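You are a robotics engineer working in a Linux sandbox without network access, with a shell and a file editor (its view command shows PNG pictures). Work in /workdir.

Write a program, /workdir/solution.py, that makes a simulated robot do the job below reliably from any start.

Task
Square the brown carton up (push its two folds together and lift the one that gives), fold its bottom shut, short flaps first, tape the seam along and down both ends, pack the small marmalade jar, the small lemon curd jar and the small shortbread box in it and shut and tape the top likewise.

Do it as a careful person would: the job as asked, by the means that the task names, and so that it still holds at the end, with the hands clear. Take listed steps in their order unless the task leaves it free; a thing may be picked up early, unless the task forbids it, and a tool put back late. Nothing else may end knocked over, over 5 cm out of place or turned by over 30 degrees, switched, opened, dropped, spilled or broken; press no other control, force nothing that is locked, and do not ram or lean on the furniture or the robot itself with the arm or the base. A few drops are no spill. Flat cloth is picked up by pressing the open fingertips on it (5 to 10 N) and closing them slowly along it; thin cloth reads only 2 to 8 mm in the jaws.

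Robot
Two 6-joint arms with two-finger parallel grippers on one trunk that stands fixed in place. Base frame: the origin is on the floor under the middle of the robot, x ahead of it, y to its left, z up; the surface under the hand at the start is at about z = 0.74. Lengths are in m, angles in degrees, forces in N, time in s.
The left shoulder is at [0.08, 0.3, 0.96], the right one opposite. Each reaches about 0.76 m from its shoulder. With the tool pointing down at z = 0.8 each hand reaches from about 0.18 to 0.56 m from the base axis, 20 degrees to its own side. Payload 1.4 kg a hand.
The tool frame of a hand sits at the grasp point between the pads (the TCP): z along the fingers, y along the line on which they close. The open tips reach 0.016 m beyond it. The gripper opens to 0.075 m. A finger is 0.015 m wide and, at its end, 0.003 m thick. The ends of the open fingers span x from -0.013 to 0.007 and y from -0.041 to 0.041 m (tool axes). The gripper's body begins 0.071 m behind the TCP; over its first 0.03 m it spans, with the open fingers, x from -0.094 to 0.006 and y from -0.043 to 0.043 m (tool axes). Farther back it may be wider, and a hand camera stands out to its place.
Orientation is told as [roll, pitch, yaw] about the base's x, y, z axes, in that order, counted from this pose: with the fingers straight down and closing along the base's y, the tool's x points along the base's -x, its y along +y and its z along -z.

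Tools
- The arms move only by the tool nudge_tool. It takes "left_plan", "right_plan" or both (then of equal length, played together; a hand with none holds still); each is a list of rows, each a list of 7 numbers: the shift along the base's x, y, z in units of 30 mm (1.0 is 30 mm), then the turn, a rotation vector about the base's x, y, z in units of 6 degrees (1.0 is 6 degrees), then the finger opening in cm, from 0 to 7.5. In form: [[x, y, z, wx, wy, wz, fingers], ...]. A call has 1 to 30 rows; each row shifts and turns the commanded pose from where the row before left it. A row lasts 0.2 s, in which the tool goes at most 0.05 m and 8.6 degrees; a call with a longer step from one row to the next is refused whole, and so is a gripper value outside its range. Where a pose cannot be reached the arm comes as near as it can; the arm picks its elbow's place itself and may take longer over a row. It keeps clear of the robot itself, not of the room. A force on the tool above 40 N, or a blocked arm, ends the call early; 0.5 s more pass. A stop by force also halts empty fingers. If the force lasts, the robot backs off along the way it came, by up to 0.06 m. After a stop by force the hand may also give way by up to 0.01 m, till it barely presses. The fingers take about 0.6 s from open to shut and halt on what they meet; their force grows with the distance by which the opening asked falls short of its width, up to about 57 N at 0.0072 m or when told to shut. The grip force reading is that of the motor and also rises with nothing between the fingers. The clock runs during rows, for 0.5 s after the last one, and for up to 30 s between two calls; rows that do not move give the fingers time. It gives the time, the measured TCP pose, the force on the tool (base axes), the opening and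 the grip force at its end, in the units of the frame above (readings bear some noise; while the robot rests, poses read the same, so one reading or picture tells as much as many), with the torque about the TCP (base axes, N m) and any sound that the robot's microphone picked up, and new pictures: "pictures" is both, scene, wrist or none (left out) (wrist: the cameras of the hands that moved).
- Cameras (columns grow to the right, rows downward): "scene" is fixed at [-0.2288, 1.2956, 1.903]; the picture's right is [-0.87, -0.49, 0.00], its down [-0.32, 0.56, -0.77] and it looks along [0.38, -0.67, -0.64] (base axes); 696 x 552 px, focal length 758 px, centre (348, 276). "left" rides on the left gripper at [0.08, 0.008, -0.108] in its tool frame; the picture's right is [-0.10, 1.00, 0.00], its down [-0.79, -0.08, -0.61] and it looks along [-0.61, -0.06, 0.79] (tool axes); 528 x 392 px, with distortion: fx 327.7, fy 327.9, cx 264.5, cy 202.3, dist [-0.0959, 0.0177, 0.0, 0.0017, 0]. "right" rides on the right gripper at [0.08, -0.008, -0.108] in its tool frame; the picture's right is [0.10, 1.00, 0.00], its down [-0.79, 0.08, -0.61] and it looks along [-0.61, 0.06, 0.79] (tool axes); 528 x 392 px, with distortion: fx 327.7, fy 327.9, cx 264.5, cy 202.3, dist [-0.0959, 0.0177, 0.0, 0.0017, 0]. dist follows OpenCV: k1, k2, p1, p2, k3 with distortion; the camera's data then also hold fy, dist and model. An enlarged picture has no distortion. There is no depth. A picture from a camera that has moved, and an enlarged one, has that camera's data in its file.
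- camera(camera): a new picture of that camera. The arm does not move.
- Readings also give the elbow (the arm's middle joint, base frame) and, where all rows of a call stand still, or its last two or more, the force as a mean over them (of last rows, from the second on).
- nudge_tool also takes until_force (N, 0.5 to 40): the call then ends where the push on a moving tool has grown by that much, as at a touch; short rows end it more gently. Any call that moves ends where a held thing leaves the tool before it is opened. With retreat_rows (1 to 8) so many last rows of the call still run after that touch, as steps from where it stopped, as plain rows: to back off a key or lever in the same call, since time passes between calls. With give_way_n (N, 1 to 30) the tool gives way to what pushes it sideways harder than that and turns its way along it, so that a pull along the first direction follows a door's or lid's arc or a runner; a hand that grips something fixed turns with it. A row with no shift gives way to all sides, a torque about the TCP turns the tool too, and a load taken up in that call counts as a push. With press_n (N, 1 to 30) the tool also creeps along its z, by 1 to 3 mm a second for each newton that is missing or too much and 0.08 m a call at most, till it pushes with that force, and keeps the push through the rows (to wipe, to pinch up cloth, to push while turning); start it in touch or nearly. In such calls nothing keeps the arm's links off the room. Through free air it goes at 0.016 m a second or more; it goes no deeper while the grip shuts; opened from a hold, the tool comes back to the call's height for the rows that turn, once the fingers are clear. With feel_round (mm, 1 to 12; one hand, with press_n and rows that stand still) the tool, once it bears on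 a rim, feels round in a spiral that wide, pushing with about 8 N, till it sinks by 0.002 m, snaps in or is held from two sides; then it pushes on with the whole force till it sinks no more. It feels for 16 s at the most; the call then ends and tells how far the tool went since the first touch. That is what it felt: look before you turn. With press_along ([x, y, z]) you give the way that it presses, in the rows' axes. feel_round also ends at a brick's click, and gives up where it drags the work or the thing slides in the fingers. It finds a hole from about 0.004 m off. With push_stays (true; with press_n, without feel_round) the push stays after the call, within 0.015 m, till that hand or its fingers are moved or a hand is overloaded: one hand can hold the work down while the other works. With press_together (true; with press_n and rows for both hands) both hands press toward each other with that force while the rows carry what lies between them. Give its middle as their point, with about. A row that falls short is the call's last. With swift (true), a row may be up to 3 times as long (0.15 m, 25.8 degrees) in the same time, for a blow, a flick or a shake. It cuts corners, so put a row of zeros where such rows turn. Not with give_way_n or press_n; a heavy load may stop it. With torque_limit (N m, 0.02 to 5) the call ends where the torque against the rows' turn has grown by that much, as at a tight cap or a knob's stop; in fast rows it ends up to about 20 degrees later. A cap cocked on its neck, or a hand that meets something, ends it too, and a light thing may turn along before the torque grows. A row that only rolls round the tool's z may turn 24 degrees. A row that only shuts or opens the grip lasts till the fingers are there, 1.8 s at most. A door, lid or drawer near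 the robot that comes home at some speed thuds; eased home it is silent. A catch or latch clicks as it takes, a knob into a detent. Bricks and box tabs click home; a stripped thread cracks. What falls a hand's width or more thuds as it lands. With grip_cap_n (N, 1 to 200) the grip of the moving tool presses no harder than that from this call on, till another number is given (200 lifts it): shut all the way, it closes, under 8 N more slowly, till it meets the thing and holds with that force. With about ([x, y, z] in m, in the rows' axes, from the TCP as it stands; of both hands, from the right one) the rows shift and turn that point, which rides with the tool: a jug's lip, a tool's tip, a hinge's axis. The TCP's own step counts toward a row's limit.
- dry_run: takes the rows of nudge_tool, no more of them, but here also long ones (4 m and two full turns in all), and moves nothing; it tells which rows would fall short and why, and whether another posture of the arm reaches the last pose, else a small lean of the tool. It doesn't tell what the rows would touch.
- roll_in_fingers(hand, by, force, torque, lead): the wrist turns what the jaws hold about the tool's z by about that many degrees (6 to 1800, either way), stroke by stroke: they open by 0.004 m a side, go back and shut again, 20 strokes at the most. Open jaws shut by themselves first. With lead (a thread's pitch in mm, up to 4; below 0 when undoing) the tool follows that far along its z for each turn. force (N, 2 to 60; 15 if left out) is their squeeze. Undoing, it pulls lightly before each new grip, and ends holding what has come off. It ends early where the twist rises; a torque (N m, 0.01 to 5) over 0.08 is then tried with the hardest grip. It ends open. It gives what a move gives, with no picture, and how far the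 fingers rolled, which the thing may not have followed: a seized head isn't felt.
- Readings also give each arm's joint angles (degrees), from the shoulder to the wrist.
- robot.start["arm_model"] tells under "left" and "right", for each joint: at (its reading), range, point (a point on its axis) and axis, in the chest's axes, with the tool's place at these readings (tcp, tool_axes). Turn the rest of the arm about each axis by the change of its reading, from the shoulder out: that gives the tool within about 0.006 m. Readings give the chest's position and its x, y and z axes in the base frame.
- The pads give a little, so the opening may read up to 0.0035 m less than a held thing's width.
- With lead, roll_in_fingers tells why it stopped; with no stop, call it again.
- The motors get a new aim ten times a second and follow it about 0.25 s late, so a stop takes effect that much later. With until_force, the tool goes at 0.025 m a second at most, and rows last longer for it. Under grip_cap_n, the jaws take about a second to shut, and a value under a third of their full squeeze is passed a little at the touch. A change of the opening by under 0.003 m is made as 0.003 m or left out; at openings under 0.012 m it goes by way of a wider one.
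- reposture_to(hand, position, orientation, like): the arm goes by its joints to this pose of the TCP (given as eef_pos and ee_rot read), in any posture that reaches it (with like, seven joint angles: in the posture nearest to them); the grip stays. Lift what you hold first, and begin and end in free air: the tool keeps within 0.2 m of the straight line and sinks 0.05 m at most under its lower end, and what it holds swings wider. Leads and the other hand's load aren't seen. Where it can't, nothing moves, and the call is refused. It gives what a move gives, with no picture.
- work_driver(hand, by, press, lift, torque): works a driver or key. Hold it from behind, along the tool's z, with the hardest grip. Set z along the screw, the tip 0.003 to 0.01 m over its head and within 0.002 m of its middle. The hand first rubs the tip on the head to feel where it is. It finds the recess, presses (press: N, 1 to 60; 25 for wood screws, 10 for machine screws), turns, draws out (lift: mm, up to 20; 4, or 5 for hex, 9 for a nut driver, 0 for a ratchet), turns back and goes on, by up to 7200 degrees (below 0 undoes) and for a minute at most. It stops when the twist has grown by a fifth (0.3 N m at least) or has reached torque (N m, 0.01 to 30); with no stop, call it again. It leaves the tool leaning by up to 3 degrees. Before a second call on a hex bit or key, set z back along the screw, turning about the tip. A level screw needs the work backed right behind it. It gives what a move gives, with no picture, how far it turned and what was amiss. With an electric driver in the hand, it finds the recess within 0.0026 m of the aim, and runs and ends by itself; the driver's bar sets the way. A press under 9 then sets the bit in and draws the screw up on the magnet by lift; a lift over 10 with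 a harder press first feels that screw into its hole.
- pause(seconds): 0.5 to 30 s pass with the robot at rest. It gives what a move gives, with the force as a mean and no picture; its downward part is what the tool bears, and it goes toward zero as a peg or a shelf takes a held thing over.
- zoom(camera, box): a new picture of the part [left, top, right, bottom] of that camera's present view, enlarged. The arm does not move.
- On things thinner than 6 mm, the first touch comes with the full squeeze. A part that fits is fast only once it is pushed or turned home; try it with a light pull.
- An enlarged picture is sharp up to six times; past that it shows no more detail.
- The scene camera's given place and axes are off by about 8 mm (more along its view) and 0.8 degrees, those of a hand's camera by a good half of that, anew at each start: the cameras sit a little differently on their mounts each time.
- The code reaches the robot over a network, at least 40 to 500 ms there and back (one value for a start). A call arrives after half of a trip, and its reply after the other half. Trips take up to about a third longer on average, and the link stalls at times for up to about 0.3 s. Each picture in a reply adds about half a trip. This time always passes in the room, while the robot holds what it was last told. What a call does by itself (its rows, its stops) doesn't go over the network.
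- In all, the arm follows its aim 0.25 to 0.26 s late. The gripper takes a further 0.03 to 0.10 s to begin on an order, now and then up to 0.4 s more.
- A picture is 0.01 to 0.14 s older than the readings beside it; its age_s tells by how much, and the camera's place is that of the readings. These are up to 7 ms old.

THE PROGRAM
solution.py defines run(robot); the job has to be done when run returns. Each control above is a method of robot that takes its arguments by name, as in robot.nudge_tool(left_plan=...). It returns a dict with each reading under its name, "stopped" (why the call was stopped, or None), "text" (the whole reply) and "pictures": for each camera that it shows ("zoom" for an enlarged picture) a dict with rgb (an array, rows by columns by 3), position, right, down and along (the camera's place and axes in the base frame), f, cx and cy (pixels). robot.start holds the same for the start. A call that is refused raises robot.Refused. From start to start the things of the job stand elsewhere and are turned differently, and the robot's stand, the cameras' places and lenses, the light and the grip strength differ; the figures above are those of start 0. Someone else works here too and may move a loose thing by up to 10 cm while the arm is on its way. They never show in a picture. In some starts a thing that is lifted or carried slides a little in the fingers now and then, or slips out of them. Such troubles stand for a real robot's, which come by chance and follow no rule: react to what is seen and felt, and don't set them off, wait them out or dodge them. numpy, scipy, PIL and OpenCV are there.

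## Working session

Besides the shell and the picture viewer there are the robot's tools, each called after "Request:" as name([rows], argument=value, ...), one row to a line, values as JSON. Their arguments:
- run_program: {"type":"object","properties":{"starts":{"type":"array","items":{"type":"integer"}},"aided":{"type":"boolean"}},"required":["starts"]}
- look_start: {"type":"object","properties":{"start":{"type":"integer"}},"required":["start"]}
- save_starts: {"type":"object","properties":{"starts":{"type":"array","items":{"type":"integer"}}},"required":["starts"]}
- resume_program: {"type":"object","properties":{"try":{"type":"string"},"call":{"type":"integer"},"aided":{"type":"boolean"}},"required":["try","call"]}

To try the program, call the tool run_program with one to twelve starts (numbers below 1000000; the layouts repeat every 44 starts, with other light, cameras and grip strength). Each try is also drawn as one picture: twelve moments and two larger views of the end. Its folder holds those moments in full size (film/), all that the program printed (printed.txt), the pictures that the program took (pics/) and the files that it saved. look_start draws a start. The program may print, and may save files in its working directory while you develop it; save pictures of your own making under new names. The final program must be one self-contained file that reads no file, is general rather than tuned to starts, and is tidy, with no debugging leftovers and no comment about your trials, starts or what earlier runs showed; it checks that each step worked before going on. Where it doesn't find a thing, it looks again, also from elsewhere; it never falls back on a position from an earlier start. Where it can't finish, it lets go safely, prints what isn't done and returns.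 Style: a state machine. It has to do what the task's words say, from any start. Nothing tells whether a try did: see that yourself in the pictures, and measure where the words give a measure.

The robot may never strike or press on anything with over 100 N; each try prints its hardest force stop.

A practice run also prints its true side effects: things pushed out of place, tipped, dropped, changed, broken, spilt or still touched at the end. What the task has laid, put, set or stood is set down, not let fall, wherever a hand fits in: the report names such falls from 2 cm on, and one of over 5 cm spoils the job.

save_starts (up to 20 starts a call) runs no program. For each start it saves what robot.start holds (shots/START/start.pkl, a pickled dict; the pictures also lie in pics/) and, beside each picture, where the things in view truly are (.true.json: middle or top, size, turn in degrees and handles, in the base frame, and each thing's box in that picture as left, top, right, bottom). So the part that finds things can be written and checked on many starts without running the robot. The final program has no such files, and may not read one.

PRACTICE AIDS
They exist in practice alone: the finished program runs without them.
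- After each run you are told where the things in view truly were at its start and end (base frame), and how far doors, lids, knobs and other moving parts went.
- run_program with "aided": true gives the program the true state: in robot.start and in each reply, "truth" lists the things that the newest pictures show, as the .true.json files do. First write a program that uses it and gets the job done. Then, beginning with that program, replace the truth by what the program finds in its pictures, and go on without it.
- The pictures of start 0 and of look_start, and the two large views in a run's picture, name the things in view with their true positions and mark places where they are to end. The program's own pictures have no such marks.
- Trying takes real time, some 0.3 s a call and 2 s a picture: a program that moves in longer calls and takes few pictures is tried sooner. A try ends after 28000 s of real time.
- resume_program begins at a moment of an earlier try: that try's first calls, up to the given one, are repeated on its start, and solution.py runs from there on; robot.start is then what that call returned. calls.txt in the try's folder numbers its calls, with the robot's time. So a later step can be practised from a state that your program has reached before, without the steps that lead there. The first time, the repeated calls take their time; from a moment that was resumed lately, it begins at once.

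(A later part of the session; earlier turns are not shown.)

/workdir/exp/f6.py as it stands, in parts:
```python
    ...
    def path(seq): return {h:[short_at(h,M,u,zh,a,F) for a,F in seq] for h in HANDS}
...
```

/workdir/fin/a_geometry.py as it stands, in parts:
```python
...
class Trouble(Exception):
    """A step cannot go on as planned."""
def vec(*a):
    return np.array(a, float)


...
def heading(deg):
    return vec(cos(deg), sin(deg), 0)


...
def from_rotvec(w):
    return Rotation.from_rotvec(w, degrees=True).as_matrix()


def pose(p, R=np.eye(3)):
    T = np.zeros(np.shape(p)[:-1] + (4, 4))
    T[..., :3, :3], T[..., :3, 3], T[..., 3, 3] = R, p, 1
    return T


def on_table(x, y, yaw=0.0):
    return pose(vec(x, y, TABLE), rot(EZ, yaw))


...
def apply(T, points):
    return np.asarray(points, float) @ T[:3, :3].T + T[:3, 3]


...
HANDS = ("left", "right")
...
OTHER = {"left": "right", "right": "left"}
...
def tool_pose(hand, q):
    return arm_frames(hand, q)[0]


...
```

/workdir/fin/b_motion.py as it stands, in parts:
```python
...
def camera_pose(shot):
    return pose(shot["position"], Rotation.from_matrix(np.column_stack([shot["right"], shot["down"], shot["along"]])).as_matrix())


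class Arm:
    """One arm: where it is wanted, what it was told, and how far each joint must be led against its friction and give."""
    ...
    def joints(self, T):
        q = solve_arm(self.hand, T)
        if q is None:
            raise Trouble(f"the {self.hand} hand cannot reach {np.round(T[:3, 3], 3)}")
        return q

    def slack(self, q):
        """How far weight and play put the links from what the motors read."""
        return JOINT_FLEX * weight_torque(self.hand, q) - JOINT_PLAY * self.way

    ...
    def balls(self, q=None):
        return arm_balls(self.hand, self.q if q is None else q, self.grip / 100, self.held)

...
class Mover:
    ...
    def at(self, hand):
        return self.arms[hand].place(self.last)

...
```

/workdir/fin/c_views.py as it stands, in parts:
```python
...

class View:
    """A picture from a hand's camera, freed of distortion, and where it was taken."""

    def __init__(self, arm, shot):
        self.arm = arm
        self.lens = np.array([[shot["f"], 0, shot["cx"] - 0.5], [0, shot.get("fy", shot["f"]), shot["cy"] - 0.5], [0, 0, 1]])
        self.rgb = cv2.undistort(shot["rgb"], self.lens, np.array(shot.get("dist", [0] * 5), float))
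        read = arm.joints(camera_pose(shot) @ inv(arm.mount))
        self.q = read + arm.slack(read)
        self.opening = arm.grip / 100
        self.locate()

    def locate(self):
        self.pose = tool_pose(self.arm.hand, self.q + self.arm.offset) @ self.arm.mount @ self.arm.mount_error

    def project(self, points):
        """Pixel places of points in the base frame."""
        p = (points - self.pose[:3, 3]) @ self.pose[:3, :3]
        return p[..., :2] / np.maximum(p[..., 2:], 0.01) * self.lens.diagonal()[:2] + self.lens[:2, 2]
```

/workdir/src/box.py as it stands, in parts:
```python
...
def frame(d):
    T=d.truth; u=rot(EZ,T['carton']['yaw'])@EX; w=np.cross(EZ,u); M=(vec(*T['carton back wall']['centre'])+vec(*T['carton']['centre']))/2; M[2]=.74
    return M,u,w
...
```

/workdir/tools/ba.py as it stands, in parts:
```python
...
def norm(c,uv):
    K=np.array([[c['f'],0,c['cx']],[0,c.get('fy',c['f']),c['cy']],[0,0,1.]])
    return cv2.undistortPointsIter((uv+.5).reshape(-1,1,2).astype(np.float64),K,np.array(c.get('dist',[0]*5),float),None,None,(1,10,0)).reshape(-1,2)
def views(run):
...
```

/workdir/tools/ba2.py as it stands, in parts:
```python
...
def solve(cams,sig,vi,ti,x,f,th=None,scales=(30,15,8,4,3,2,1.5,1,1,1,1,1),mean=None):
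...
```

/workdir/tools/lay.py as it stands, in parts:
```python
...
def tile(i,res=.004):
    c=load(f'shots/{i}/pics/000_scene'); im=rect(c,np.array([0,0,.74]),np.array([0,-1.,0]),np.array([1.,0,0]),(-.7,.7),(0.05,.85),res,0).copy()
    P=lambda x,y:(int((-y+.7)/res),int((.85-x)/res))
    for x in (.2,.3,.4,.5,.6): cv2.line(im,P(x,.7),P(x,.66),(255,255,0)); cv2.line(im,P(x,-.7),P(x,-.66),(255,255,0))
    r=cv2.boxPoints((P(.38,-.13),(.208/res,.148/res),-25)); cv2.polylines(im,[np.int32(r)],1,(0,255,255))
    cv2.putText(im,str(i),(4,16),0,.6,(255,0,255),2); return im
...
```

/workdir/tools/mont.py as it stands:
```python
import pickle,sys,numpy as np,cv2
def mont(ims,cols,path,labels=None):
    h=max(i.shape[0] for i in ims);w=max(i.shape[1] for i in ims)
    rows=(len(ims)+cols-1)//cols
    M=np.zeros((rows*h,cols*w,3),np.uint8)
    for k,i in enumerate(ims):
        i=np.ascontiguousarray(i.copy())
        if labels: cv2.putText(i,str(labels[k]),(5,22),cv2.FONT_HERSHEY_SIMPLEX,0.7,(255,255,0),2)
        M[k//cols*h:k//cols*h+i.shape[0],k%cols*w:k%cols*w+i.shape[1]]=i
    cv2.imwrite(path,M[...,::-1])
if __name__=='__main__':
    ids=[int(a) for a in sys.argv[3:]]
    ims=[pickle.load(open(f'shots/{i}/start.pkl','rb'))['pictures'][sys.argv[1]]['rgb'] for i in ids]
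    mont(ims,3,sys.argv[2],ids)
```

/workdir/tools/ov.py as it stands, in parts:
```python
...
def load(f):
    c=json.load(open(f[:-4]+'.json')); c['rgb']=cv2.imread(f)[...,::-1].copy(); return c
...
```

```bash
cd /workdir && ls -la --time-style=full-iso runs/069_start0 runs/069_start0/pics | head -24; for i in 0 1 2 3 4 5 6 7 8 9 10 11; do stat -c '%y' runs/069_start$i/log.txt; done; cat runs/069_start0/pics/$(ls runs/069_start0/pics | grep json | head -1) | head -c 900
```

```text
runs/069_start0:
total 1152
drwxr-xr-x  4 agent agent    4096 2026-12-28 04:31:29.382214996 +0000 .
drwxr-xr-x 83 agent agent    4096 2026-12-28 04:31:51.210214016 +0000 ..
-rw-r--r--  1 agent agent     533 1970-01-01 00:00:00.000000000 +0000 calls.txt
drwxr-xr-x  2 agent agent    4096 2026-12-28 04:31:29.370214997 +0000 film
-rw-r--r--  1 agent agent 1107968 1970-01-01 00:00:00.000000000 +0000 film.png
-rw-r--r--  1 agent agent     302 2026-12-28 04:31:16.510215574 +0000 log.txt
drwxr-xr-x  2 agent agent    4096 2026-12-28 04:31:16.505743107 +0000 pics
-rw-r--r--  1 agent agent       0 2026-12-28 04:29:46.908694578 +0000 printed.txt
-rw-r--r--  1 agent agent   25565 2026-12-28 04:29:46.347470367 +0000 solution.py
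-rw-r--r--  1 agent agent   14264 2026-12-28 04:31:16.517589425 +0000 survey.pkl

runs/069_start0/pics:
total 6248
drwxr-xr-x 2 agent agent   4096 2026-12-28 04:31:16.505743107 +0000 .
drwxr-xr-x 4 agent agent   4096 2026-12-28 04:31:29.382214996 +0000 ..
-rw-r--r-- 1 agent agent    272 1970-01-01 00:00:00.000000000 +0000 000_left.json
-rw-r--r-- 1 agent agent 268913 1970-01-01 00:00:00.000000000 +0000 000_left.png
-rw-r--r-- 1 agent agent    273 1970-01-01 00:00:00.000000000 +0000 000_right.json
-rw-r--r-- 1 agent agent 220517 1970-01-01 00:00:00.000000000 +0000 000_right.png
-rw-r--r-- 1 agent agent    199 1970-01-01 00:00:00.000000000 +0000 000_scene.json
-rw-r--r-- 1 agent agent 518424 1970-01-01 00:00:00.000000000 +0000 000_scene.png
-rw-r--r-- 1 agent agent    272 1970-01-01 00:00:00.000000000 +0000 002_left.json
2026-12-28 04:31:16.510215574 +0000
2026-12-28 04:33:22.766209904 +0000
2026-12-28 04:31:18.078215504 +0000
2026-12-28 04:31:22.654215298 +0000
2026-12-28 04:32:26.154212447 +0000
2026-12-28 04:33:20.570210003 +0000
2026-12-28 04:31:10.958215824 +0000
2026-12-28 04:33:26.058209757 +0000
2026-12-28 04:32:13.470213016 +0000
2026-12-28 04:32:34.174212087 +0000
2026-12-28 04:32:24.354212528 +0000
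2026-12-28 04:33:28.666209639 +0000
{"position": [0.179, 0.3085, 1.0664], "right": [0.1056, 0.9943, 0.0167], "down": [0.7769, -0.093, 0.6228], "along": [0.6207, -0.0528, -0.7823], "f": 327.7, "cx": 264.5, "cy": 202.3, "fy": 327.9, "dist": [-0.0959, 0.0177, 0.0, 0.0017, 0], "model": "radial", "age_s": 0.035}
```

```bash
cd /workdir && cat tools/m.py && python3 tools/m.py 069_start3 5 0.52 'pics/*.png'
```

```text
#!/usr/bin/env python3
# usage: m.py run cols scale pattern...   -> view/m.png
import sys,glob,cv2,os
sys.path.insert(0,'/workdir/tools')
from mont import mont
run=sys.argv[1]
d=sorted(glob.glob(f'/workdir/runs/{run}*'))[-1] if run!='last' else sorted(glob.glob('/workdir/runs/*'),key=os.path.getmtime)[-1]
cols=int(sys.argv[2]);sc=float(sys.argv[3])
fs=[]
for p in sys.argv[4:]:
    fs+=sorted(glob.glob(f'{d}/{p}.png' if '/' in p else f'{d}/pics/{p}.png'))
ims=[cv2.resize(cv2.imread(f)[...,::-1],None,fx=sc,fy=sc,interpolation=cv2.INTER_AREA if sc<1 else cv2.INTER_CUBIC) for f in fs]
mont(ims,cols,'/workdir/view/m.png',[os.path.basename(f)[:-4] for f in fs]);print(d,len(fs))Traceback (most recent call last):
  File "/workdir/tools/m.py", line 13, in <module>
    mont(ims,cols,'/workdir/view/m.png',[os.path.basename(f)[:-4] for f in fs]);print(d,len(fs))
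    ~~~~^^^^^^^^^^^^^^^^^^^^^^^^^^^^^^^^^^^^^^^^^^^^^^^^^^^^^^^^^^^^^^^^^^^^^^^
  File "/workdir/tools/mont.py", line 3, in mont
    h=max(i.shape[0] for i in ims);w=max(i.shape[1] for i in ims)
ValueError: max() iterable argument is empty
```

```bash
cd /workdir && python3 tools/m.py 069_start3 5 0.52 '0[0-9][0-9]_left' '0[0-9][0-9]_right'
```

```text
/workdir/runs/069_start3 22
```

View /workdir/view/m.png

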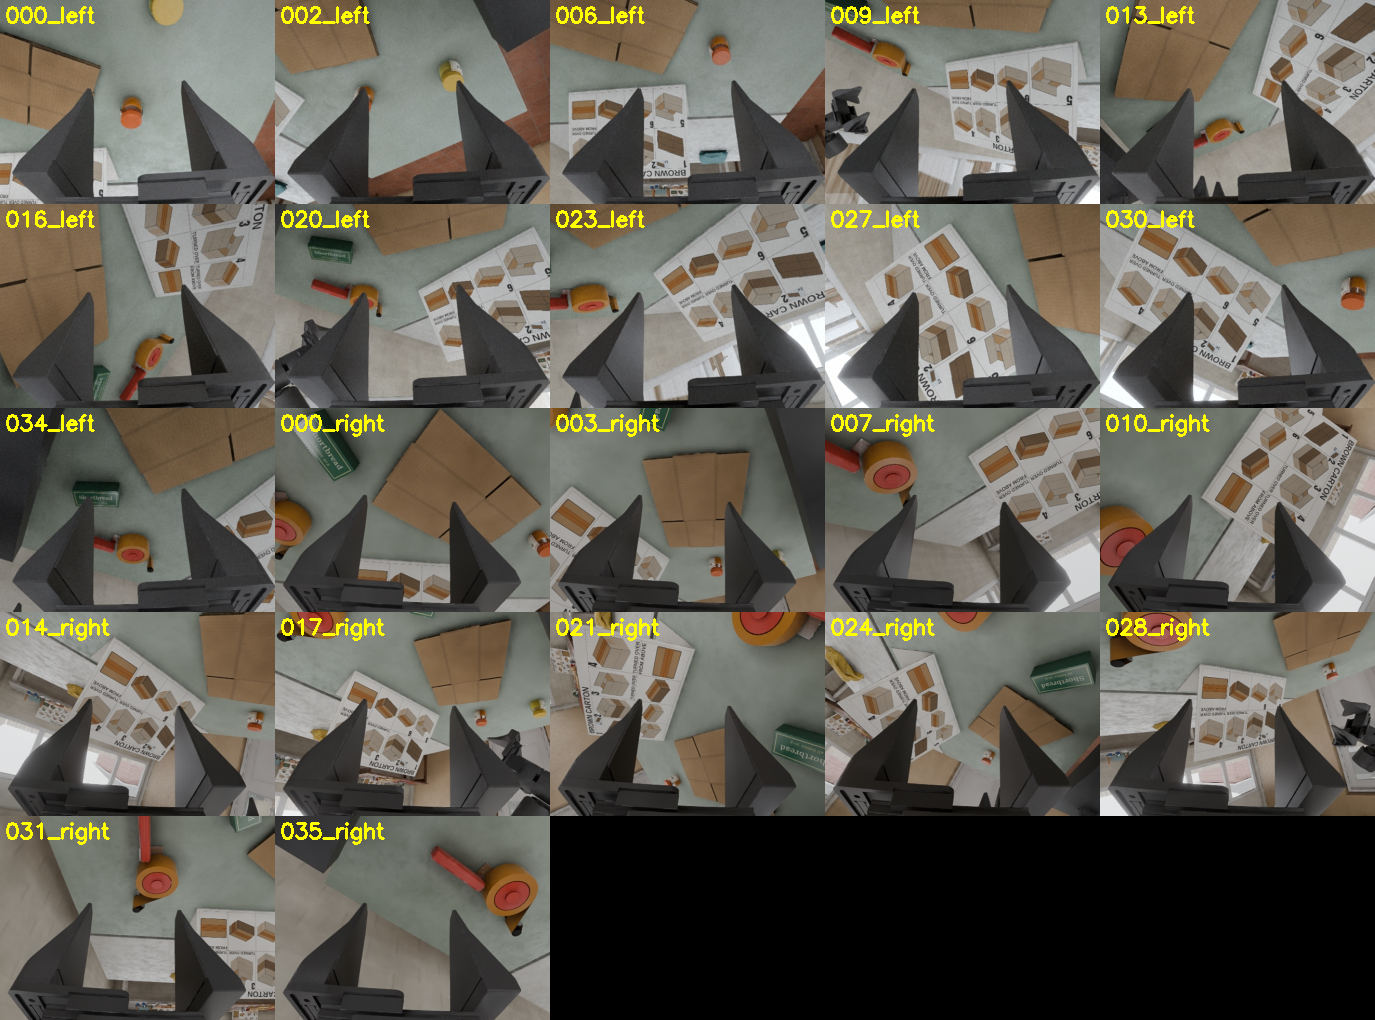

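```bash
cd /workdir && python3 - <<'E'
s=open('fin/c_views.py').read()
s=s[:s.index('class View')]
s+='''class View:
    """A picture from a hand's camera, freed of distortion, with where it was taken and which part of it the arms leave free."""

    def __init__(self, arm, other, shot):
        self.arm = arm
        self.lens = np.array([[shot["f"], 0, shot["cx"] - 0.5], [0, shot.get("fy", shot["f"]), shot["cy"] - 0.5], [0, 0, 1]])
        self.rgb = cv2.undistort(shot["rgb"], self.lens, np.array(shot.get("dist", [0] * 5), float))
        read = arm.joints(camera_pose(shot) @ inv(arm.mount))
        self.q = read + arm.slack(read)
        self.locate()
        self.free = np.ones(self.rgb.shape[:2], np.uint8)
        for centres, radii in (arm.balls(self.q + arm.offset), other.balls()):
            depths = (centres - self.pose[:3, 3]) @ self.pose[:3, 2]
            for centre, pixel, radius, depth in zip(centres, self.project(centres), radii, depths):
                size = shot["f"] * (radius + 0.003) * norm(centre - self.pose[:3, 3]) / depth ** 2
                if depth > 2.2 * radius and size < 150:
                    cv2.circle(self.free, (int(pixel[0]), int(pixel[1])), int(size), 0, -1)

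    def locate(self):
        self.pose = tool_pose(self.arm.hand, self.q + self.arm.offset) @ self.arm.mount @ self.arm.mount_error

    def project(self, points):
        """Pixel places of points in the base frame."""
        p = (points - self.pose[:3, 3]) @ self.pose[:3, :3]
        return p[..., :2] / np.maximum(p[..., 2:], 0.01) * self.lens.diagonal()[:2] + self.lens[:2, 2]

    def rays(self, pixels):
        """Directions through pixels, in the camera's axes."""
        return np.concatenate([(pixels - self.lens[:2, 2]) / self.lens.diagonal()[:2], np.ones_like(pixels[..., :1])], -1)


def shared_spots(views):
    """Spots that several pictures show: for each sighting its picture, its spot and its ray."""
    rays, looks = [], []
    for view in views:
        found, look = cv2.SIFT_create(900, contrastThreshold=0.02).detectAndCompute(cv2.cvtColor(view.rgb, cv2.COLOR_RGB2GRAY), view.free)
        rays.append(view.rays(np.reshape([k.pt for k in found], (-1, 2)) - 0.25))
        looks.append(np.sqrt(look / look.sum(1, keepdims=True)) if found else [])
    first, links = np.cumsum([0] + [len(r) for r in rays]), []
    for i, j in itertools.combinations([i for i, r in enumerate(rays) if len(r) > 9], 2):
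        gap = np.sqrt(np.maximum(2 - 2 * looks[i] @ looks[j].T, 0))
        best, nearest = gap.argmin(1), np.partition(gap, 1, axis=1)
        a = np.flatnonzero((nearest[:, 0] < 0.8 * nearest[:, 1]) & (gap.argmin(0)[best] == np.arange(len(gap))))
        normals = np.cross(views[j].pose[:3, 3] - views[i].pose[:3, 3], rays[i][a] @ views[i].pose[:3, :3].T)
        a = a[np.abs((normals * (rays[j][best[a]] @ views[j].pose[:3, :3].T)).sum(1)) < 0.22 * norm(normals, axis=1)]
        fits = cv2.findEssentialMat(rays[i][a, :2], rays[j][best[a], :2], np.eye(3), cv2.RANSAC, 0.999, 0.0036)[1] if len(a) > 7 else None
        if fits is not None and fits.sum() > 7 and fits.mean() > 0.4:
            links += [(first[i] + k, first[j] + best[k]) for k in a[fits[:, 0] > 0]]
    if len(links) < 200:
        raise Trouble("the pictures have too little in common")
    spot = connected_components(coo_matrix((np.ones(len(links)), np.transpose(links)), (first[-1],) * 2), False)[1]
    picture = np.repeat(np.arange(len(views)), np.diff(first))
    seen = np.zeros((spot.max() + 1, len(views)))
    np.add.at(seen, (spot, picture), 1)
    keep = ((seen.sum(1) > 1) & (seen.max(1) == 1))[spot]
    return picture[keep], np.unique(spot[keep], return_inverse=True)[1], np.vstack(rays)[keep]


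def calibrate(arms, views):
    """Find the joints' zero errors and the cameras' mounting errors that make all the pictures agree."""
    picture, spot, rays = shared_spots(views)
    spread = np.tile(np.r_[[2.0] * 6, 0.004, 0.004, 0.006, [0.45] * 3], 2)

    def cameras(errors):
        for arm, e in zip(arms.values(), errors.reshape(2, 12) * spread[:12]):
            arm.offset, arm.mount_error = e[:6], pose(e[6:9], from_rotvec(e[9:]))
        for view in views:
            view.locate()
        return np.array([view.pose for view in views])

    def per_spot(values):
        total = np.zeros((spot.max() + 1, *values.shape[1:]))
        np.add.at(total, spot, values)
        return total

    errors = np.zeros(24)
    for tolerance in np.array([30, 15, 8, 4, 3, 2, 1.5, 1, 1, 1, 1, 1]) / 330:
        moved, C = np.array([cameras(errors + 1e-3 * e) for e in np.eye(24)]), cameras(errors)
        spin = moved[..., :3, :3] @ C[:, :3, :3].transpose(0, 2, 1)
        motion = np.concatenate([moved[..., :3, 3] - C[:, :3, 3], spin[..., [2, 0, 1], [1, 2, 0]]], -1).transpose(1, 2, 0)[picture] / 1e-3
        R, eye = C[picture, :3, :3], C[picture, :3, 3]
        if tolerance > 1.9 / 330:
            along = (R @ rays[..., None]) / norm(rays, axis=1)[:, None, None]
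            across = np.eye(3) * 1.00001 - along @ along.transpose(0, 2, 1)
            points = np.linalg.solve(per_spot(across), per_spot(across @ eye[..., None] + 1e-5 * along))[..., 0]
        for points_only in (True, False):
            reach = points[spot] - eye
            p = (reach[:, None] @ R)[:, 0]
            z = np.maximum(p[:, 2:], 0.05)
            off = p[:, :2] / z - rays[:, :2]
            weight = ((p[:, 2] > 0.05) / np.hypot(tolerance, norm(off, axis=1)))[:, None, None]
            by_point = weight * (R[..., :2] - R[..., 2:] * (p[:, :2] / z)[:, None]).transpose(0, 2, 1) / z[..., None]
            by_error = np.concatenate([-by_point, np.cross(by_point, reach[:, None])], 2) @ motion
            J = np.concatenate([by_error, weight * off[..., None]], 2)
            pull = per_spot(by_point.transpose(0, 2, 1) @ J)
            shift = np.linalg.solve(per_spot(by_point.transpose(0, 2, 1) @ by_point) + 10 * np.eye(3), pull)
            H = J.reshape(-1, 25).T @ J.reshape(-1, 25) - pull.reshape(-1, 25).T @ shift.reshape(-1, 25)
            step = np.zeros(24) if points_only else -np.linalg.solve(H[:24, :24] + np.eye(24), H[:24, 24] + errors)
            errors, points = errors + step, points - shift @ np.r_[step, 1]
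    cameras(errors)
    log("calibrate", len(off), (np.median(norm(off, axis=1)) * 330).round(2), (errors * spread).reshape(2, 12)[:, :6].round(1).tolist(), mm((errors * spread).reshape(2, 12)[:, 6:9]).tolist())
    if np.median(norm(off, axis=1)) > 1.5 / 330:
        raise Trouble("the pictures do not agree")
    return points[per_spot(1.0 * (norm(off, axis=1) < 1.5 / 330)) > 2]
'''
open('fin/c_views.py','w').write(s)
E
cat > tools/load.py <<'E'
import glob,pickle,sys,os,time,json
src=''.join(open(f).read() for f in sorted(glob.glob('/workdir/fin/[a-z]_*.py')))
exec(compile(src,'fin','exec'),globals())
np.set_printoptions(precision=3,suppress=True,linewidth=200); cv2.setNumThreads(1)
def log(*a): print(*a)
def mm(v): return np.round(np.asarray(v)*1000).astype(int)
sys.path.insert(0,'/workdir/tools')
from mont import mont
def survey(n,run='069',cal=True):
    d=glob.glob(f'/workdir/runs/{run}_start{n}')[0]; D=pickle.load(open(d+'/survey.pkl','rb')); start=pickle.load(open(f'/workdir/shots/{n}/start.pkl','rb'))
    arms={h:Arm(h,start) for h in HANDS}; V=[]
    fs=sorted(f for f in glob.glob(d+'/pics/*.png') if '/000_' not in f)
    V+=[View(arms[h],arms[OTHER[h]],start['pictures'][h]) for h in HANDS]
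    for k in range(0,len(D['data']),2):
        for h,way,c in D['data'][k:k+2]: arms[h].way=way; arms[h].q=arms[h].joints(camera_pose(c)@inv(arms[h].mount))
        for (h,way,c),f in zip(D['data'][k:k+2],fs[k:k+2]):
            assert h in f; V.append(View(arms[h],arms[OTHER[h]],dict(c,rgb=cv2.imread(f)[...,::-1].copy())))
    pts=None
    if cal:
        f=f'/tmp/cal{run}_{n}.pkl'
        if cal=='new' or not os.path.exists(f):
            pts=calibrate(arms,V); pickle.dump((pts,{h:(a.offset,a.mount_error) for h,a in arms.items()}),open(f,'wb'))
        pts,c=pickle.load(open(f,'rb'))
        for h in HANDS: arms[h].offset,arms[h].mount_error=c[h]
        for v in V: v.locate()
    return arms,V,D['truth'],pts
E
cat > /tmp/t.py <<'E'
exec(open('/workdir/tools/load.py').read())
for n in range(12):
    t=time.time(); arms,V,tr,pts=survey(n,cal='new'); print(n,len(pts),round(time.time()-t,1))
ims=[np.where(v.free[...,None]>0,v.rgb,v.rgb//2+np.array([100,0,100],np.uint8)) for v in V[2::2][:6]+V[3::2][:6]]
mont([cv2.resize(i,None,fx=.65,fy=.65) for i in ims],4,'/workdir/view/m.png')
print(tr['red tape gun'],tr.get('carton leaflet'))
E
python3 /tmp/t.py
```

```text
calibrate 2575 0.35 [[0.7, 0.2, 0.1, 0.3, -1.4, 1.1], [-1.7, 0.5, 0.3, 2.9, -1.7, 0.7]] [[0, 4, -1], [5, 1, 3]]
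0 296 3.3
calibrate 3109 0.39 [[1.7, -0.6, 0.7, -2.3, 0.5, 0.1], [-2.4, -0.3, 0.3, 2.3, -2.2, 2.2]] [[-3, 4, 2], [5, -2, 6]]
1 398 3.6
calibrate 3176 0.35 [[0.6, 0.4, 0.2, 0.4, -1.7, 1.3], [-0.3, 0.3, 0.4, 2.4, 1.9, -1.0]] [[-1, 5, -10], [2, 2, 2]]
2 390 3.5
calibrate 3204 0.33 [[-0.4, 0.4, 0.4, 0.6, -0.0, -0.8], [0.8, 0.3, 0.0, 0.0, 0.8, 0.1]] [[1, 0, 3], [3, -2, -6]]
3 415 3.4
calibrate 2438 0.42 [[1.6, -0.7, 0.9, 1.0, 1.3, 2.0], [-1.2, -0.1, -0.2, 5.7, -1.3, -0.4]] [[0, 3, -1], [-2, -1, 7]]
4 297 3.2
calibrate 3116 0.5 [[2.8, -0.8, 1.8, -6.2, 3.5, 5.0], [-2.1, 0.1, -0.0, 1.3, -0.6, -0.1]] [[-3, 2, 0], [-2, -6, 5]]
5 348 3.5
calibrate 2948 0.41 [[-1.4, 0.2, 0.5, 2.0, -2.0, -1.5], [0.6, -0.1, 0.5, -0.4, -1.2, 0.3]] [[-3, 4, -4], [0, -1, 5]]
6 370 3.2
calibrate 2780 0.39 [[-0.8, 0.6, 1.1, 1.6, 0.5, -2.3], [0.5, 0.1, 0.3, 0.1, -2.4, 0.1]] [[-5, 3, 3], [0, 0, 3]]
7 306 4.2
calibrate 3682 0.37 [[0.7, 0.6, -0.1, -0.7, -2.8, 3.0], [-1.1, 0.3, 0.2, 2.4, 1.3, -0.9]] [[1, -1, 11], [-2, 5, 7]]
8 464 4.4
calibrate 3844 0.39 [[0.8, -0.3, -0.0, 2.8, 2.0, 3.1], [-1.0, -0.0, -0.1, 3.4, -2.6, -1.4]] [[4, -2, 0], [-1, 4, 3]]
9 481 4.3
calibrate 3501 0.4 [[0.9, 0.7, 0.0, 1.1, 3.5, -2.1], [-0.5, 1.1, -0.3, 1.4, -3.0, 0.2]] [[4, 2, -7], [-1, -2, -2]]
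10 440 3.9
calibrate 3501 0.4 [[-0.6, 0.1, 0.7, -1.0, 0.5, 2.8], [0.3, 0.3, 0.1, -1.8, -1.8, 1.2]] [[-2, 2, -1], [1, 3, 7]]
11 432 3.8
{'name': 'red tape gun', 'centre': [0.398, -0.358, 0.769], 'size': [0.307, 0.125, 0.058], 'yaw': 6.0, 'tilt': 0, 'foot_top_z': [0.74, 0.798], 'handles': [[0.307, -0.386, 0.769]]} {'name': 'carton leaflet', 'centre': [0.777, 0.035, 0.873], 'size': [0.42, 0.193, 0.265], 'yaw': -88.0, 'tilt': 0, 'foot_top_z': [0.74, 1.005]}
```

View /workdir/view/m.png

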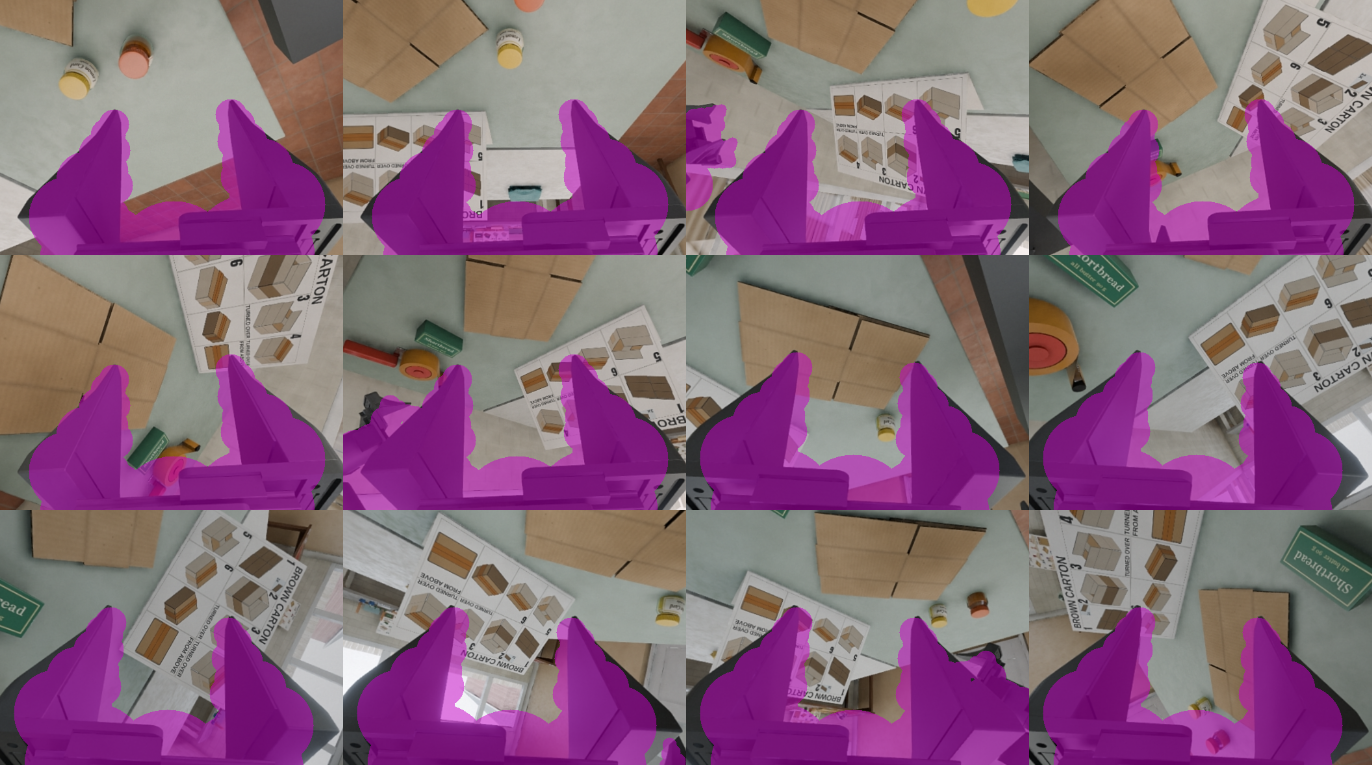

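```bash
cd /workdir && cat > /tmp/t.py <<'E'
exec(open('/workdir/tools/load.py').read())
def fr(t): return on_table(*t['centre'][:2],t['yaw'])
def samp(v,P):
    px=v.project(np.array(P,float)).round().astype(int); ok=(px[:,0]>1)&(px[:,0]<526)&(px[:,1]>1)&(px[:,1]<390); px=px[ok]
    if not len(px): return None
    px=px[v.free[px[:,1],px[:,0]]>0]
    return np.median(v.rgb[px[:,1],px[:,0]],0) if len(px)>.6*len(P) else None
def ch(c): c=np.log(np.asarray(c,float)+4); return np.stack([c[...,0]-c[...,1],c[...,2]-c[...,1],c[...,1]],-1)
g=np.array([(a,b,0) for a in np.linspace(-1,1,5) for b in np.linspace(-1,1,5)])
ALL={}
for n in range(12):
    arms,V,tr,pts=survey(n)
    C=tr.get('brown carton') or tr['brown carton left wall']; 
    P=dict(card=apply(fr(tr['brown carton back wall']),g*.04+vec(0,0,.012)),marm=apply(fr(tr['small marmalade jar']),g*.008+vec(0,0,.062)),lemon=apply(fr(tr['small lemon curd jar']),g*.008+vec(0,0,.062)),
      short=apply(fr(tr['small shortbread box']),g*vec(.045,.02,0)+vec(0,0,.04)),handle=apply(fr(tr['red tape gun']),g*vec(.04,.004,0)+vec(-.09,-.016,.04)),
      roll=apply(fr(tr['red tape gun']),[vec(.0365,.0095,.055)+heading(a)*.045 for a in range(0,360,20)]),core=apply(fr(tr['red tape gun']),[vec(.0365,.0095,.055)+heading(a)*.02 for a in range(0,360,20)]))
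    G=np.array([(x,y,.74) for x in np.arange(.3,.6,.02) for y in np.arange(-.4,.5,.02)])
    for h in HANDS:
        tb=[]
        for v in V:
            if v.arm.hand!=h: continue
            px=v.project(G).round().astype(int); px=px[(px[:,0]>1)&(px[:,0]<526)&(px[:,1]>1)&(px[:,1]<390)]; px=px[v.free[px[:,1],px[:,0]]>0]
            c=ch(v.rgb[px[:,1],px[:,0]]); c=c[(np.abs(c[:,0]+.05)<.15)&(c[:,2]>4)]
            if len(c)>15: tb.append(np.median(c,0))
        t=np.median(tb,0); print(n,h,'table',t.round(2),np.std(tb,0).round(2))
        for k,p in P.items():
            ALL.setdefault(k,[]).extend([ch(c)-t for c in (samp(v,p) for v in V if v.arm.hand==h) if c is not None])
for k,a in ALL.items(): print(k,len(a),np.percentile(a,[3,50,97],axis=0).T.round(2).tolist())
E
python3 /tmp/t.py
```

```text
Traceback (most recent call last):
  File "/tmp/t.py", line 14, in <module>
    P=dict(card=apply(fr(tr['brown carton back wall']),g*.04+vec(0,0,.012)),marm=apply(fr(tr['small marmalade jar']),g*.008+vec(0,0,.062)),lemon=apply(fr(tr['small lemon curd jar']),g*.008+vec(0,0,.062)),
                      ~~^^^^^^^^^^^^^^^^^^^^^^^^^^^^^^
  File "/tmp/t.py", line 2, in fr
    def fr(t): return on_table(*t['centre'][:2],t['yaw'])
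                                                ~^^^^^^^
KeyError: 'yaw'
```

```bash
cd /workdir && cat > /tmp/t2.py <<'E'
exec(open('/workdir/tools/load.py').read())
R=[];ims=[]
for n in range(12):
    arms,V,tr,pts=survey(n)
    for h in HANDS:
        W=[v for v in V if v.arm.hand==h]; g=np.percentile([cv2.cvtColor(v.rgb,cv2.COLOR_RGB2GRAY) for v in W],75,axis=0); v=W[0]
        T=tool_pose(h,v.q+v.arm.offset); out=[]
        for s in (1,-1):
            p=v.project(apply(T,(0.0,s*.039,.016))); x,y=p.round().astype(int); a=g[y-25:y+25,x-25:x+25]
            dark=a<(np.percentile(a,8)+np.percentile(a,70))/2; rows=np.flatnonzero(dark.sum(1)>=3); r=rows[0]; c=np.mean(np.nonzero(dark[r:r+3])[1])
            out+=[x-25+c-p[0],y-25+r-p[1]]; im=np.dstack([a]*3).astype(np.uint8); im[r,int(c)]=(255,0,0); im[25,25]=(0,255,0); ims.append(cv2.resize(im,None,fx=2,fy=2,interpolation=0))
        R.append(out); 
R=np.array(R); print(R[::2].round(1)); print(R[1::2].round(1)); print(R[::2].mean(0),R[1::2].mean(0),R[::2].std(0),R[1::2].std(0))
mont(ims,12,'/workdir/view/m.png')
E
python3 /tmp/t2.py
```

```text
[[ -0.2  -7.8  -7.9  -6.7]
 [  1.3 -10.   -8.1  -8.3]
 [ -0.3  -6.   -7.3  -5.1]
 [  2.9  -8.8  -6.   -8.1]
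 [ -0.8  -5.5  -7.9  -4.5]
 [ -2.   -5.3 -11.6  -2.4]
 [ -3.   -2.4 -10.4  -2.7]
 [ -6.3  -8.5 -14.9  -7.1]
 [  6.5 -11.1  -3.2  -8.9]
 [  2.8  -6.   -4.5  -3.8]
 [  4.   -8.6  -3.9  -7.1]
 [  2.3  -8.1  -7.1  -7.1]]
[[  5.   -4.3  -1.1  -6.5]
 [  7.2  -6.6  -1.4  -7.9]
 [  6.6  -8.2  -0.6  -8.6]
 [  4.9  -5.9  -1.9  -6.1]
 [  5.8  -3.2  -2.3  -4.2]
 [  7.8  -9.5  -2.8 -10.4]
 [  6.2  -9.1  -2.8 -11. ]
 [  4.1  -8.8  -2.8  -9.1]
 [  5.3  -7.3  -4.3  -8.4]
 [  5.4  -8.4  -3.3  -9.9]
 [  3.8  -7.5  -2.9  -7.2]
 [  6.1  -8.   -1.   -8.5]]
[ 0.599 -7.334 -7.73  -5.99 ] [ 5.669 -7.232 -2.254 -8.151] [3.291 2.282 3.199 2.13 ] [1.131 1.855 1.039 1.846]
```

View /workdir/view/m.png

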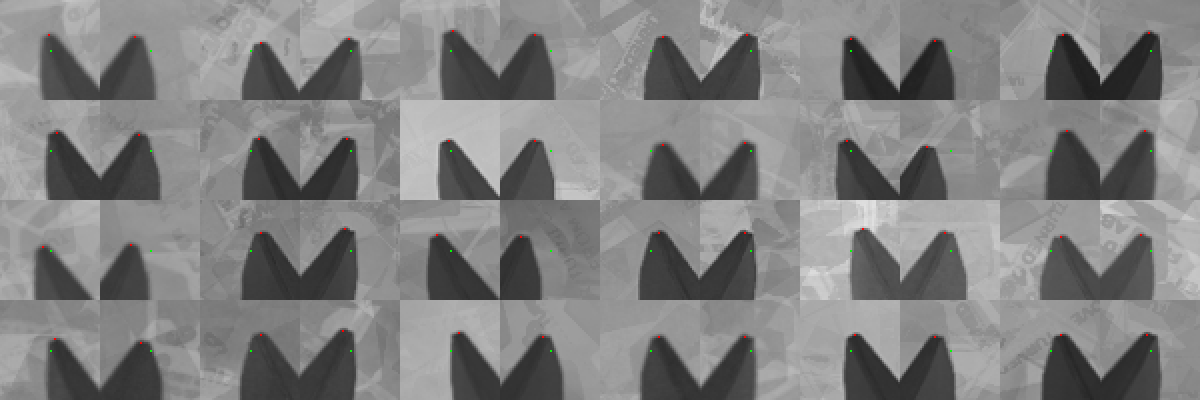

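```bash
cd /workdir && sed -i "s/t\['yaw'\])/t.get('yaw',0))/" /tmp/t.py && python3 /tmp/t.py; grep -o '"[a-z_]*":' shots/3/pics/*scene*.true.json | sort | uniq -c | tr '\n' ' '
```

```text
0 left table [-0.02 -0.12  4.98] [0.   0.01 0.04]
0 right table [ 0.   -0.15  4.95] [0.   0.01 0.06]
1 left table [-0.01 -0.1   4.88] [0.   0.01 0.05]
1 right table [-0.07 -0.08  4.93] [0.   0.01 0.05]
2 left table [-0.05 -0.12  4.84] [0.   0.01 0.08]
2 right table [-0.03 -0.12  4.95] [0.   0.01 0.08]
3 left table [-0.06 -0.06  4.89] [0.   0.01 0.07]
3 right table [-0.04 -0.07  4.86] [0.   0.01 0.06]
4 left table [-0.01 -0.06  5.12] [0.01 0.01 0.08]
4 right table [-0.02 -0.05  5.05] [0.   0.   0.05]
5 left table [-0.02 -0.15  4.88] [0.   0.01 0.06]
5 right table [-0.07 -0.13  4.94] [0.   0.   0.05]
6 left table [-0.04 -0.08  4.9 ] [0.   0.01 0.06]
6 right table [-0.05 -0.1   4.8 ] [0.   0.01 0.07]
7 left table [ 0.01 -0.13  4.77] [0.   0.01 0.07]
7 right table [-0.05 -0.09  4.84] [0.   0.01 0.07]
8 left table [-0.02 -0.11  5.1 ] [0.   0.01 0.05]
8 right table [-0.05 -0.1   5.  ] [0.   0.01 0.06]
9 left table [ 0.01 -0.16  4.79] [0.   0.01 0.08]
9 right table [-0.02 -0.1   4.8 ] [0.   0.   0.08]
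10 left table [-0.04 -0.07  4.95] [0.   0.01 0.12]
10 right table [-0.04 -0.07  4.98] [0.   0.01 0.11]
11 left table [-0.03 -0.08  5.01] [0.01 0.01 0.08]
11 right table [-0.05 -0.04  4.96] [0.01 0.01 0.07]
card 140 [[0.22, 0.27, 0.29], [-0.3, -0.25, -0.21], [-0.37, -0.22, -0.11]]
marm 92 [[0.12, 0.55, 0.75], [-0.68, -0.29, 0.03], [-0.51, -0.27, 0.17]]
lemon 101 [[0.06, 0.18, 0.24], [-0.62, -0.3, 0.05], [0.02, 0.16, 0.32]]
short 107 [[-0.47, -0.14, 0.0], [-0.19, -0.12, 0.02], [-0.52, -0.25, 0.08]]
handle 42 [[0.31, 0.88, 1.18], [-0.4, -0.11, -0.01], [-1.37, -0.83, -0.15]]
roll 72 [[0.1, 0.4, 0.65], [-0.74, -0.34, -0.03], [-0.59, -0.28, 0.03]]
core 74 [[0.46, 0.76, 1.03], [-0.37, -0.18, -0.0], [-0.93, -0.58, -0.19]]
     11 "axis":      11 "box":      15 "centre":       4 "foot_top_z":       8 "handles":      11 "moves":      16 "name":      11 "now":      11 "pivot":      11 "shut_open":       5 "size":       1 "things":       4 "tilt":       1 "time_s":       1 "top":       5 "yaw": 
```

```bash
cd /workdir && cat > /tmp/t.py <<'E'
exec(open('/workdir/tools/load.py').read())
def fr(t): return on_table(*t['centre'][:2],t.get('yaw',0))
X,Y=np.meshgrid(np.arange(.95,.05,-.003),np.arange(.7,-.7,-.003),indexing='ij'); ims=[]
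import warnings; warnings.simplefilter('ignore')
for n in (0,4,5,8,9,10):
    arms,V,tr,pts=survey(n); S=[]
    for v in V:
        px=v.project(np.dstack([X,Y,0*X+.80])).astype(np.float32); im=cv2.remap(v.rgb,px,None,1).astype(np.float32); im[cv2.remap(v.free,px,None,0)==0]=np.nan; S.append(im)
    im=np.nan_to_num(np.nanmedian(S,0)).astype(np.uint8)
    for k in ('small marmalade jar','small lemon curd jar'):
        c=tr[k]['centre']; cv2.circle(im,(round((.7-c[1])/.003),round((.95-c[0])/.003)),7,(0,0,255),1)
    c=apply(fr(tr['red tape gun']),(.0365,.0095,0)); cv2.circle(im,(round((.7-c[1])/.003),round((.95-c[0])/.003)),18,(0,0,255),1)
    for p in pts:
        if .75<p[2]<1.05: cv2.circle(im,(round((.7-p[1])/.003),round((.95-p[0])/.003)),1,(255,0,255),-1)
    ims.append(im)
mont(ims,3,'/workdir/view/m.png')
E
python3 /tmp/t.py
```

```text
(no output)
```

View /workdir/view/m.png

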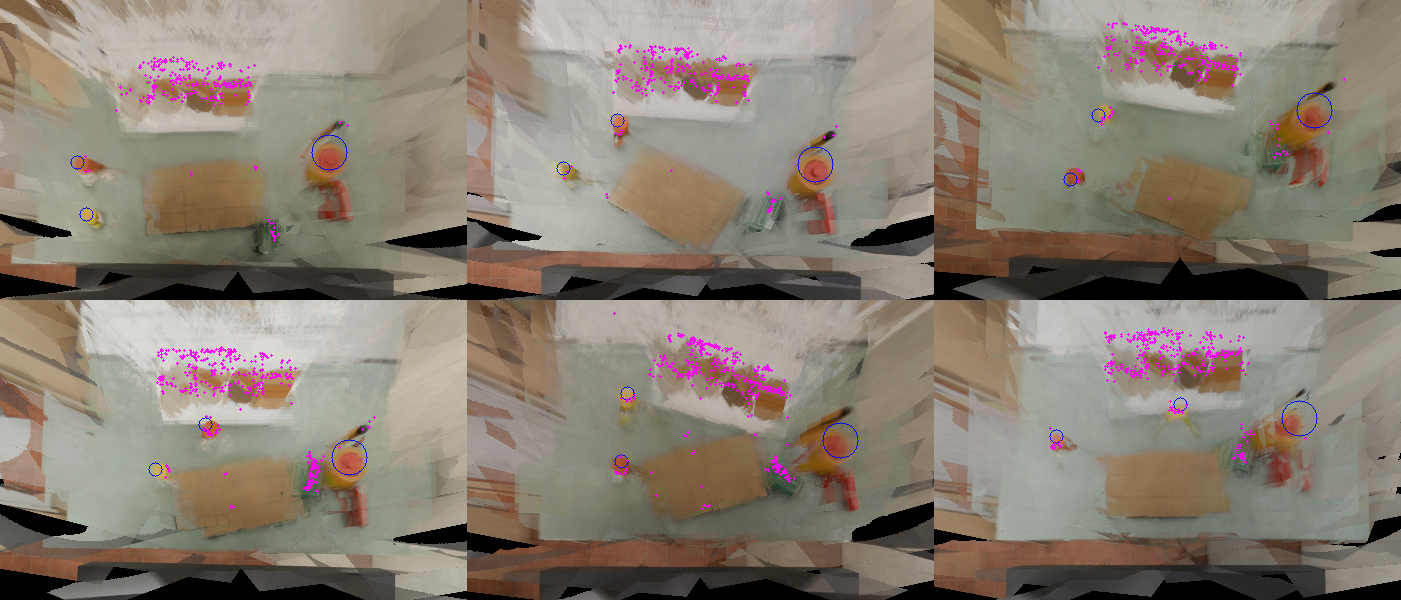

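```bash
cd /workdir && cat > /tmp/t.py <<'E'
exec(open('/workdir/tools/load.py').read())
def fr(t): return on_table(*t['centre'][:2],t.get('yaw',0))
def ch(c): c=np.log(np.asarray(c,float)+4); return np.stack([c[...,0]-c[...,1],c[...,2]-c[...,1],c[...,1]],-1)
for n in range(12):
    arms,V,tr,pts=survey(n); out=[]
    S=apply(inv(fr(tr['small shortbread box'])),pts); S=S[(np.abs(S[:,0])<.06)&(np.abs(S[:,1])<.02)&(np.abs(S[:,2]-.04)<.04)]
    L=apply(inv(fr(tr['carton leaflet'])),pts); L=L[(np.abs(L[:,0])<.22)&(np.abs(L[:,1])<.13)&(L[:,2]>.01)&(L[:,2]<.28)]
    A=np.c_[L[:,0],L[:,2]-.13,np.ones(len(L))]; w=np.ones(len(L))
    for _ in range(20): k=np.linalg.lstsq(A*w[:,None],L[:,1]*w,rcond=None)[0]; w=1/np.hypot(.002,A@k-L[:,1])
    print(n,'short',len(S),mm(np.median(S,0)) if len(S) else '', 'leaf',len(L),k.round(3),mm(np.percentile(L[:,0],[1,99])),mm(np.percentile(L[:,2],[1,99])),tr['carton leaflet']['size'])
E
python3 /tmp/t.py
```

```text
0 short 16 [-1  0 42] leaf 258 [-0.016  0.608 -0.029] [-169  205] [ 26 250] [0.42, 0.193, 0.265]
1 short 2 [ 9 -8 43] leaf 328 [-0.027  0.586 -0.027] [-181  211] [ 23 260] [0.42, 0.193, 0.265]
2 short 37 [16 11 36] leaf 313 [-0.019  0.608 -0.027] [-108  211] [ 21 247] [0.42, 0.193, 0.265]
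3 short 9 [ 2  6 39] leaf 372 [ 0.013  0.596 -0.024] [-201  197] [ 20 255] [0.42, 0.193, 0.265]
4 short 16 [-11  13  48] leaf 264 [-0.022  0.584 -0.044] [-183  211] [ 14 263] [0.42, 0.193, 0.265]
5 short 10 [ 9 -9 35] leaf 280 [-0.034  0.575 -0.015] [-179  215] [ 25 258] [0.42, 0.193, 0.265]
6 short 56 [-7  8 37] leaf 274 [ 0.026  0.598 -0.032] [-202  185] [ 30 255] [0.42, 0.193, 0.265]
7 short 29 [14 -3 37] leaf 220 [ 0.025  0.608 -0.036] [-196  184] [ 24 244] [0.42, 0.193, 0.265]
8 short 64 [-9 -8 39] leaf 314 [-0.03   0.605 -0.026] [-182  210] [ 23 253] [0.42, 0.193, 0.265]
9 short 44 [-22  -7  41] leaf 357 [-0.003  0.588 -0.035] [-211  192] [ 17 261] [0.42, 0.193, 0.265]
10 short 26 [37 -2 33] leaf 338 [-0.002  0.612 -0.021] [-212  192] [ 18 246] [0.42, 0.193, 0.265]
11 short 42 [18 12 37] leaf 340 [ 0.017  0.607 -0.019] [-212  191] [ 22 251] [0.42, 0.193, 0.265]
```

```bash
cd /workdir && cat > /tmp/t.py <<'E'
exec(open('/workdir/tools/load.py').read())
def fr(t): return on_table(*t['centre'][:2],t.get('yaw',0))
ims=[]
for n in (0,4,5,9,11,7):
    arms,V,tr,pts=survey(n)
    for k,z,r in (('small marmalade jar',.04,.06),('small lemon curd jar',.04,.06),('small shortbread box',.02,.09),('red tape gun',.03,.19)):
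        p=apply(fr(tr[k]),(0,0,z)); c=[]
        for v in V:
            px=v.project(p); s=330*r/((p-v.pose[:3,3])@v.pose[:3,2])
            if s>0 and s*.5<px[0]<528-s*.5 and s*.4<px[1]<200: c.append((s,px,v))
        for s,px,v in sorted(c,key=lambda a:-a[0])[:2]+[(0,0,0)]*(2-min(2,len(c))):
            if not s: ims.append(np.zeros((170,170,3),np.uint8)); continue
            im=cv2.warpAffine(v.rgb,np.array([[85/s,0,85-85/s*px[0]],[0,85/s,85-85/s*px[1]]]),(170,170))
            if 'jar' in k:
                for q in (v.project(apply(fr(tr[k]),[heading(a)*.0205+vec(0,0,.062) for a in range(0,360,30)]))-px)*85/s+85: cv2.circle(im,tuple(q.round().astype(int).tolist()),1,(0,0,255),-1)
            ims.append(im)
mont(ims,8,'/workdir/view/m.png')
E
python3 /tmp/t.py
```

```text
(no output)
```

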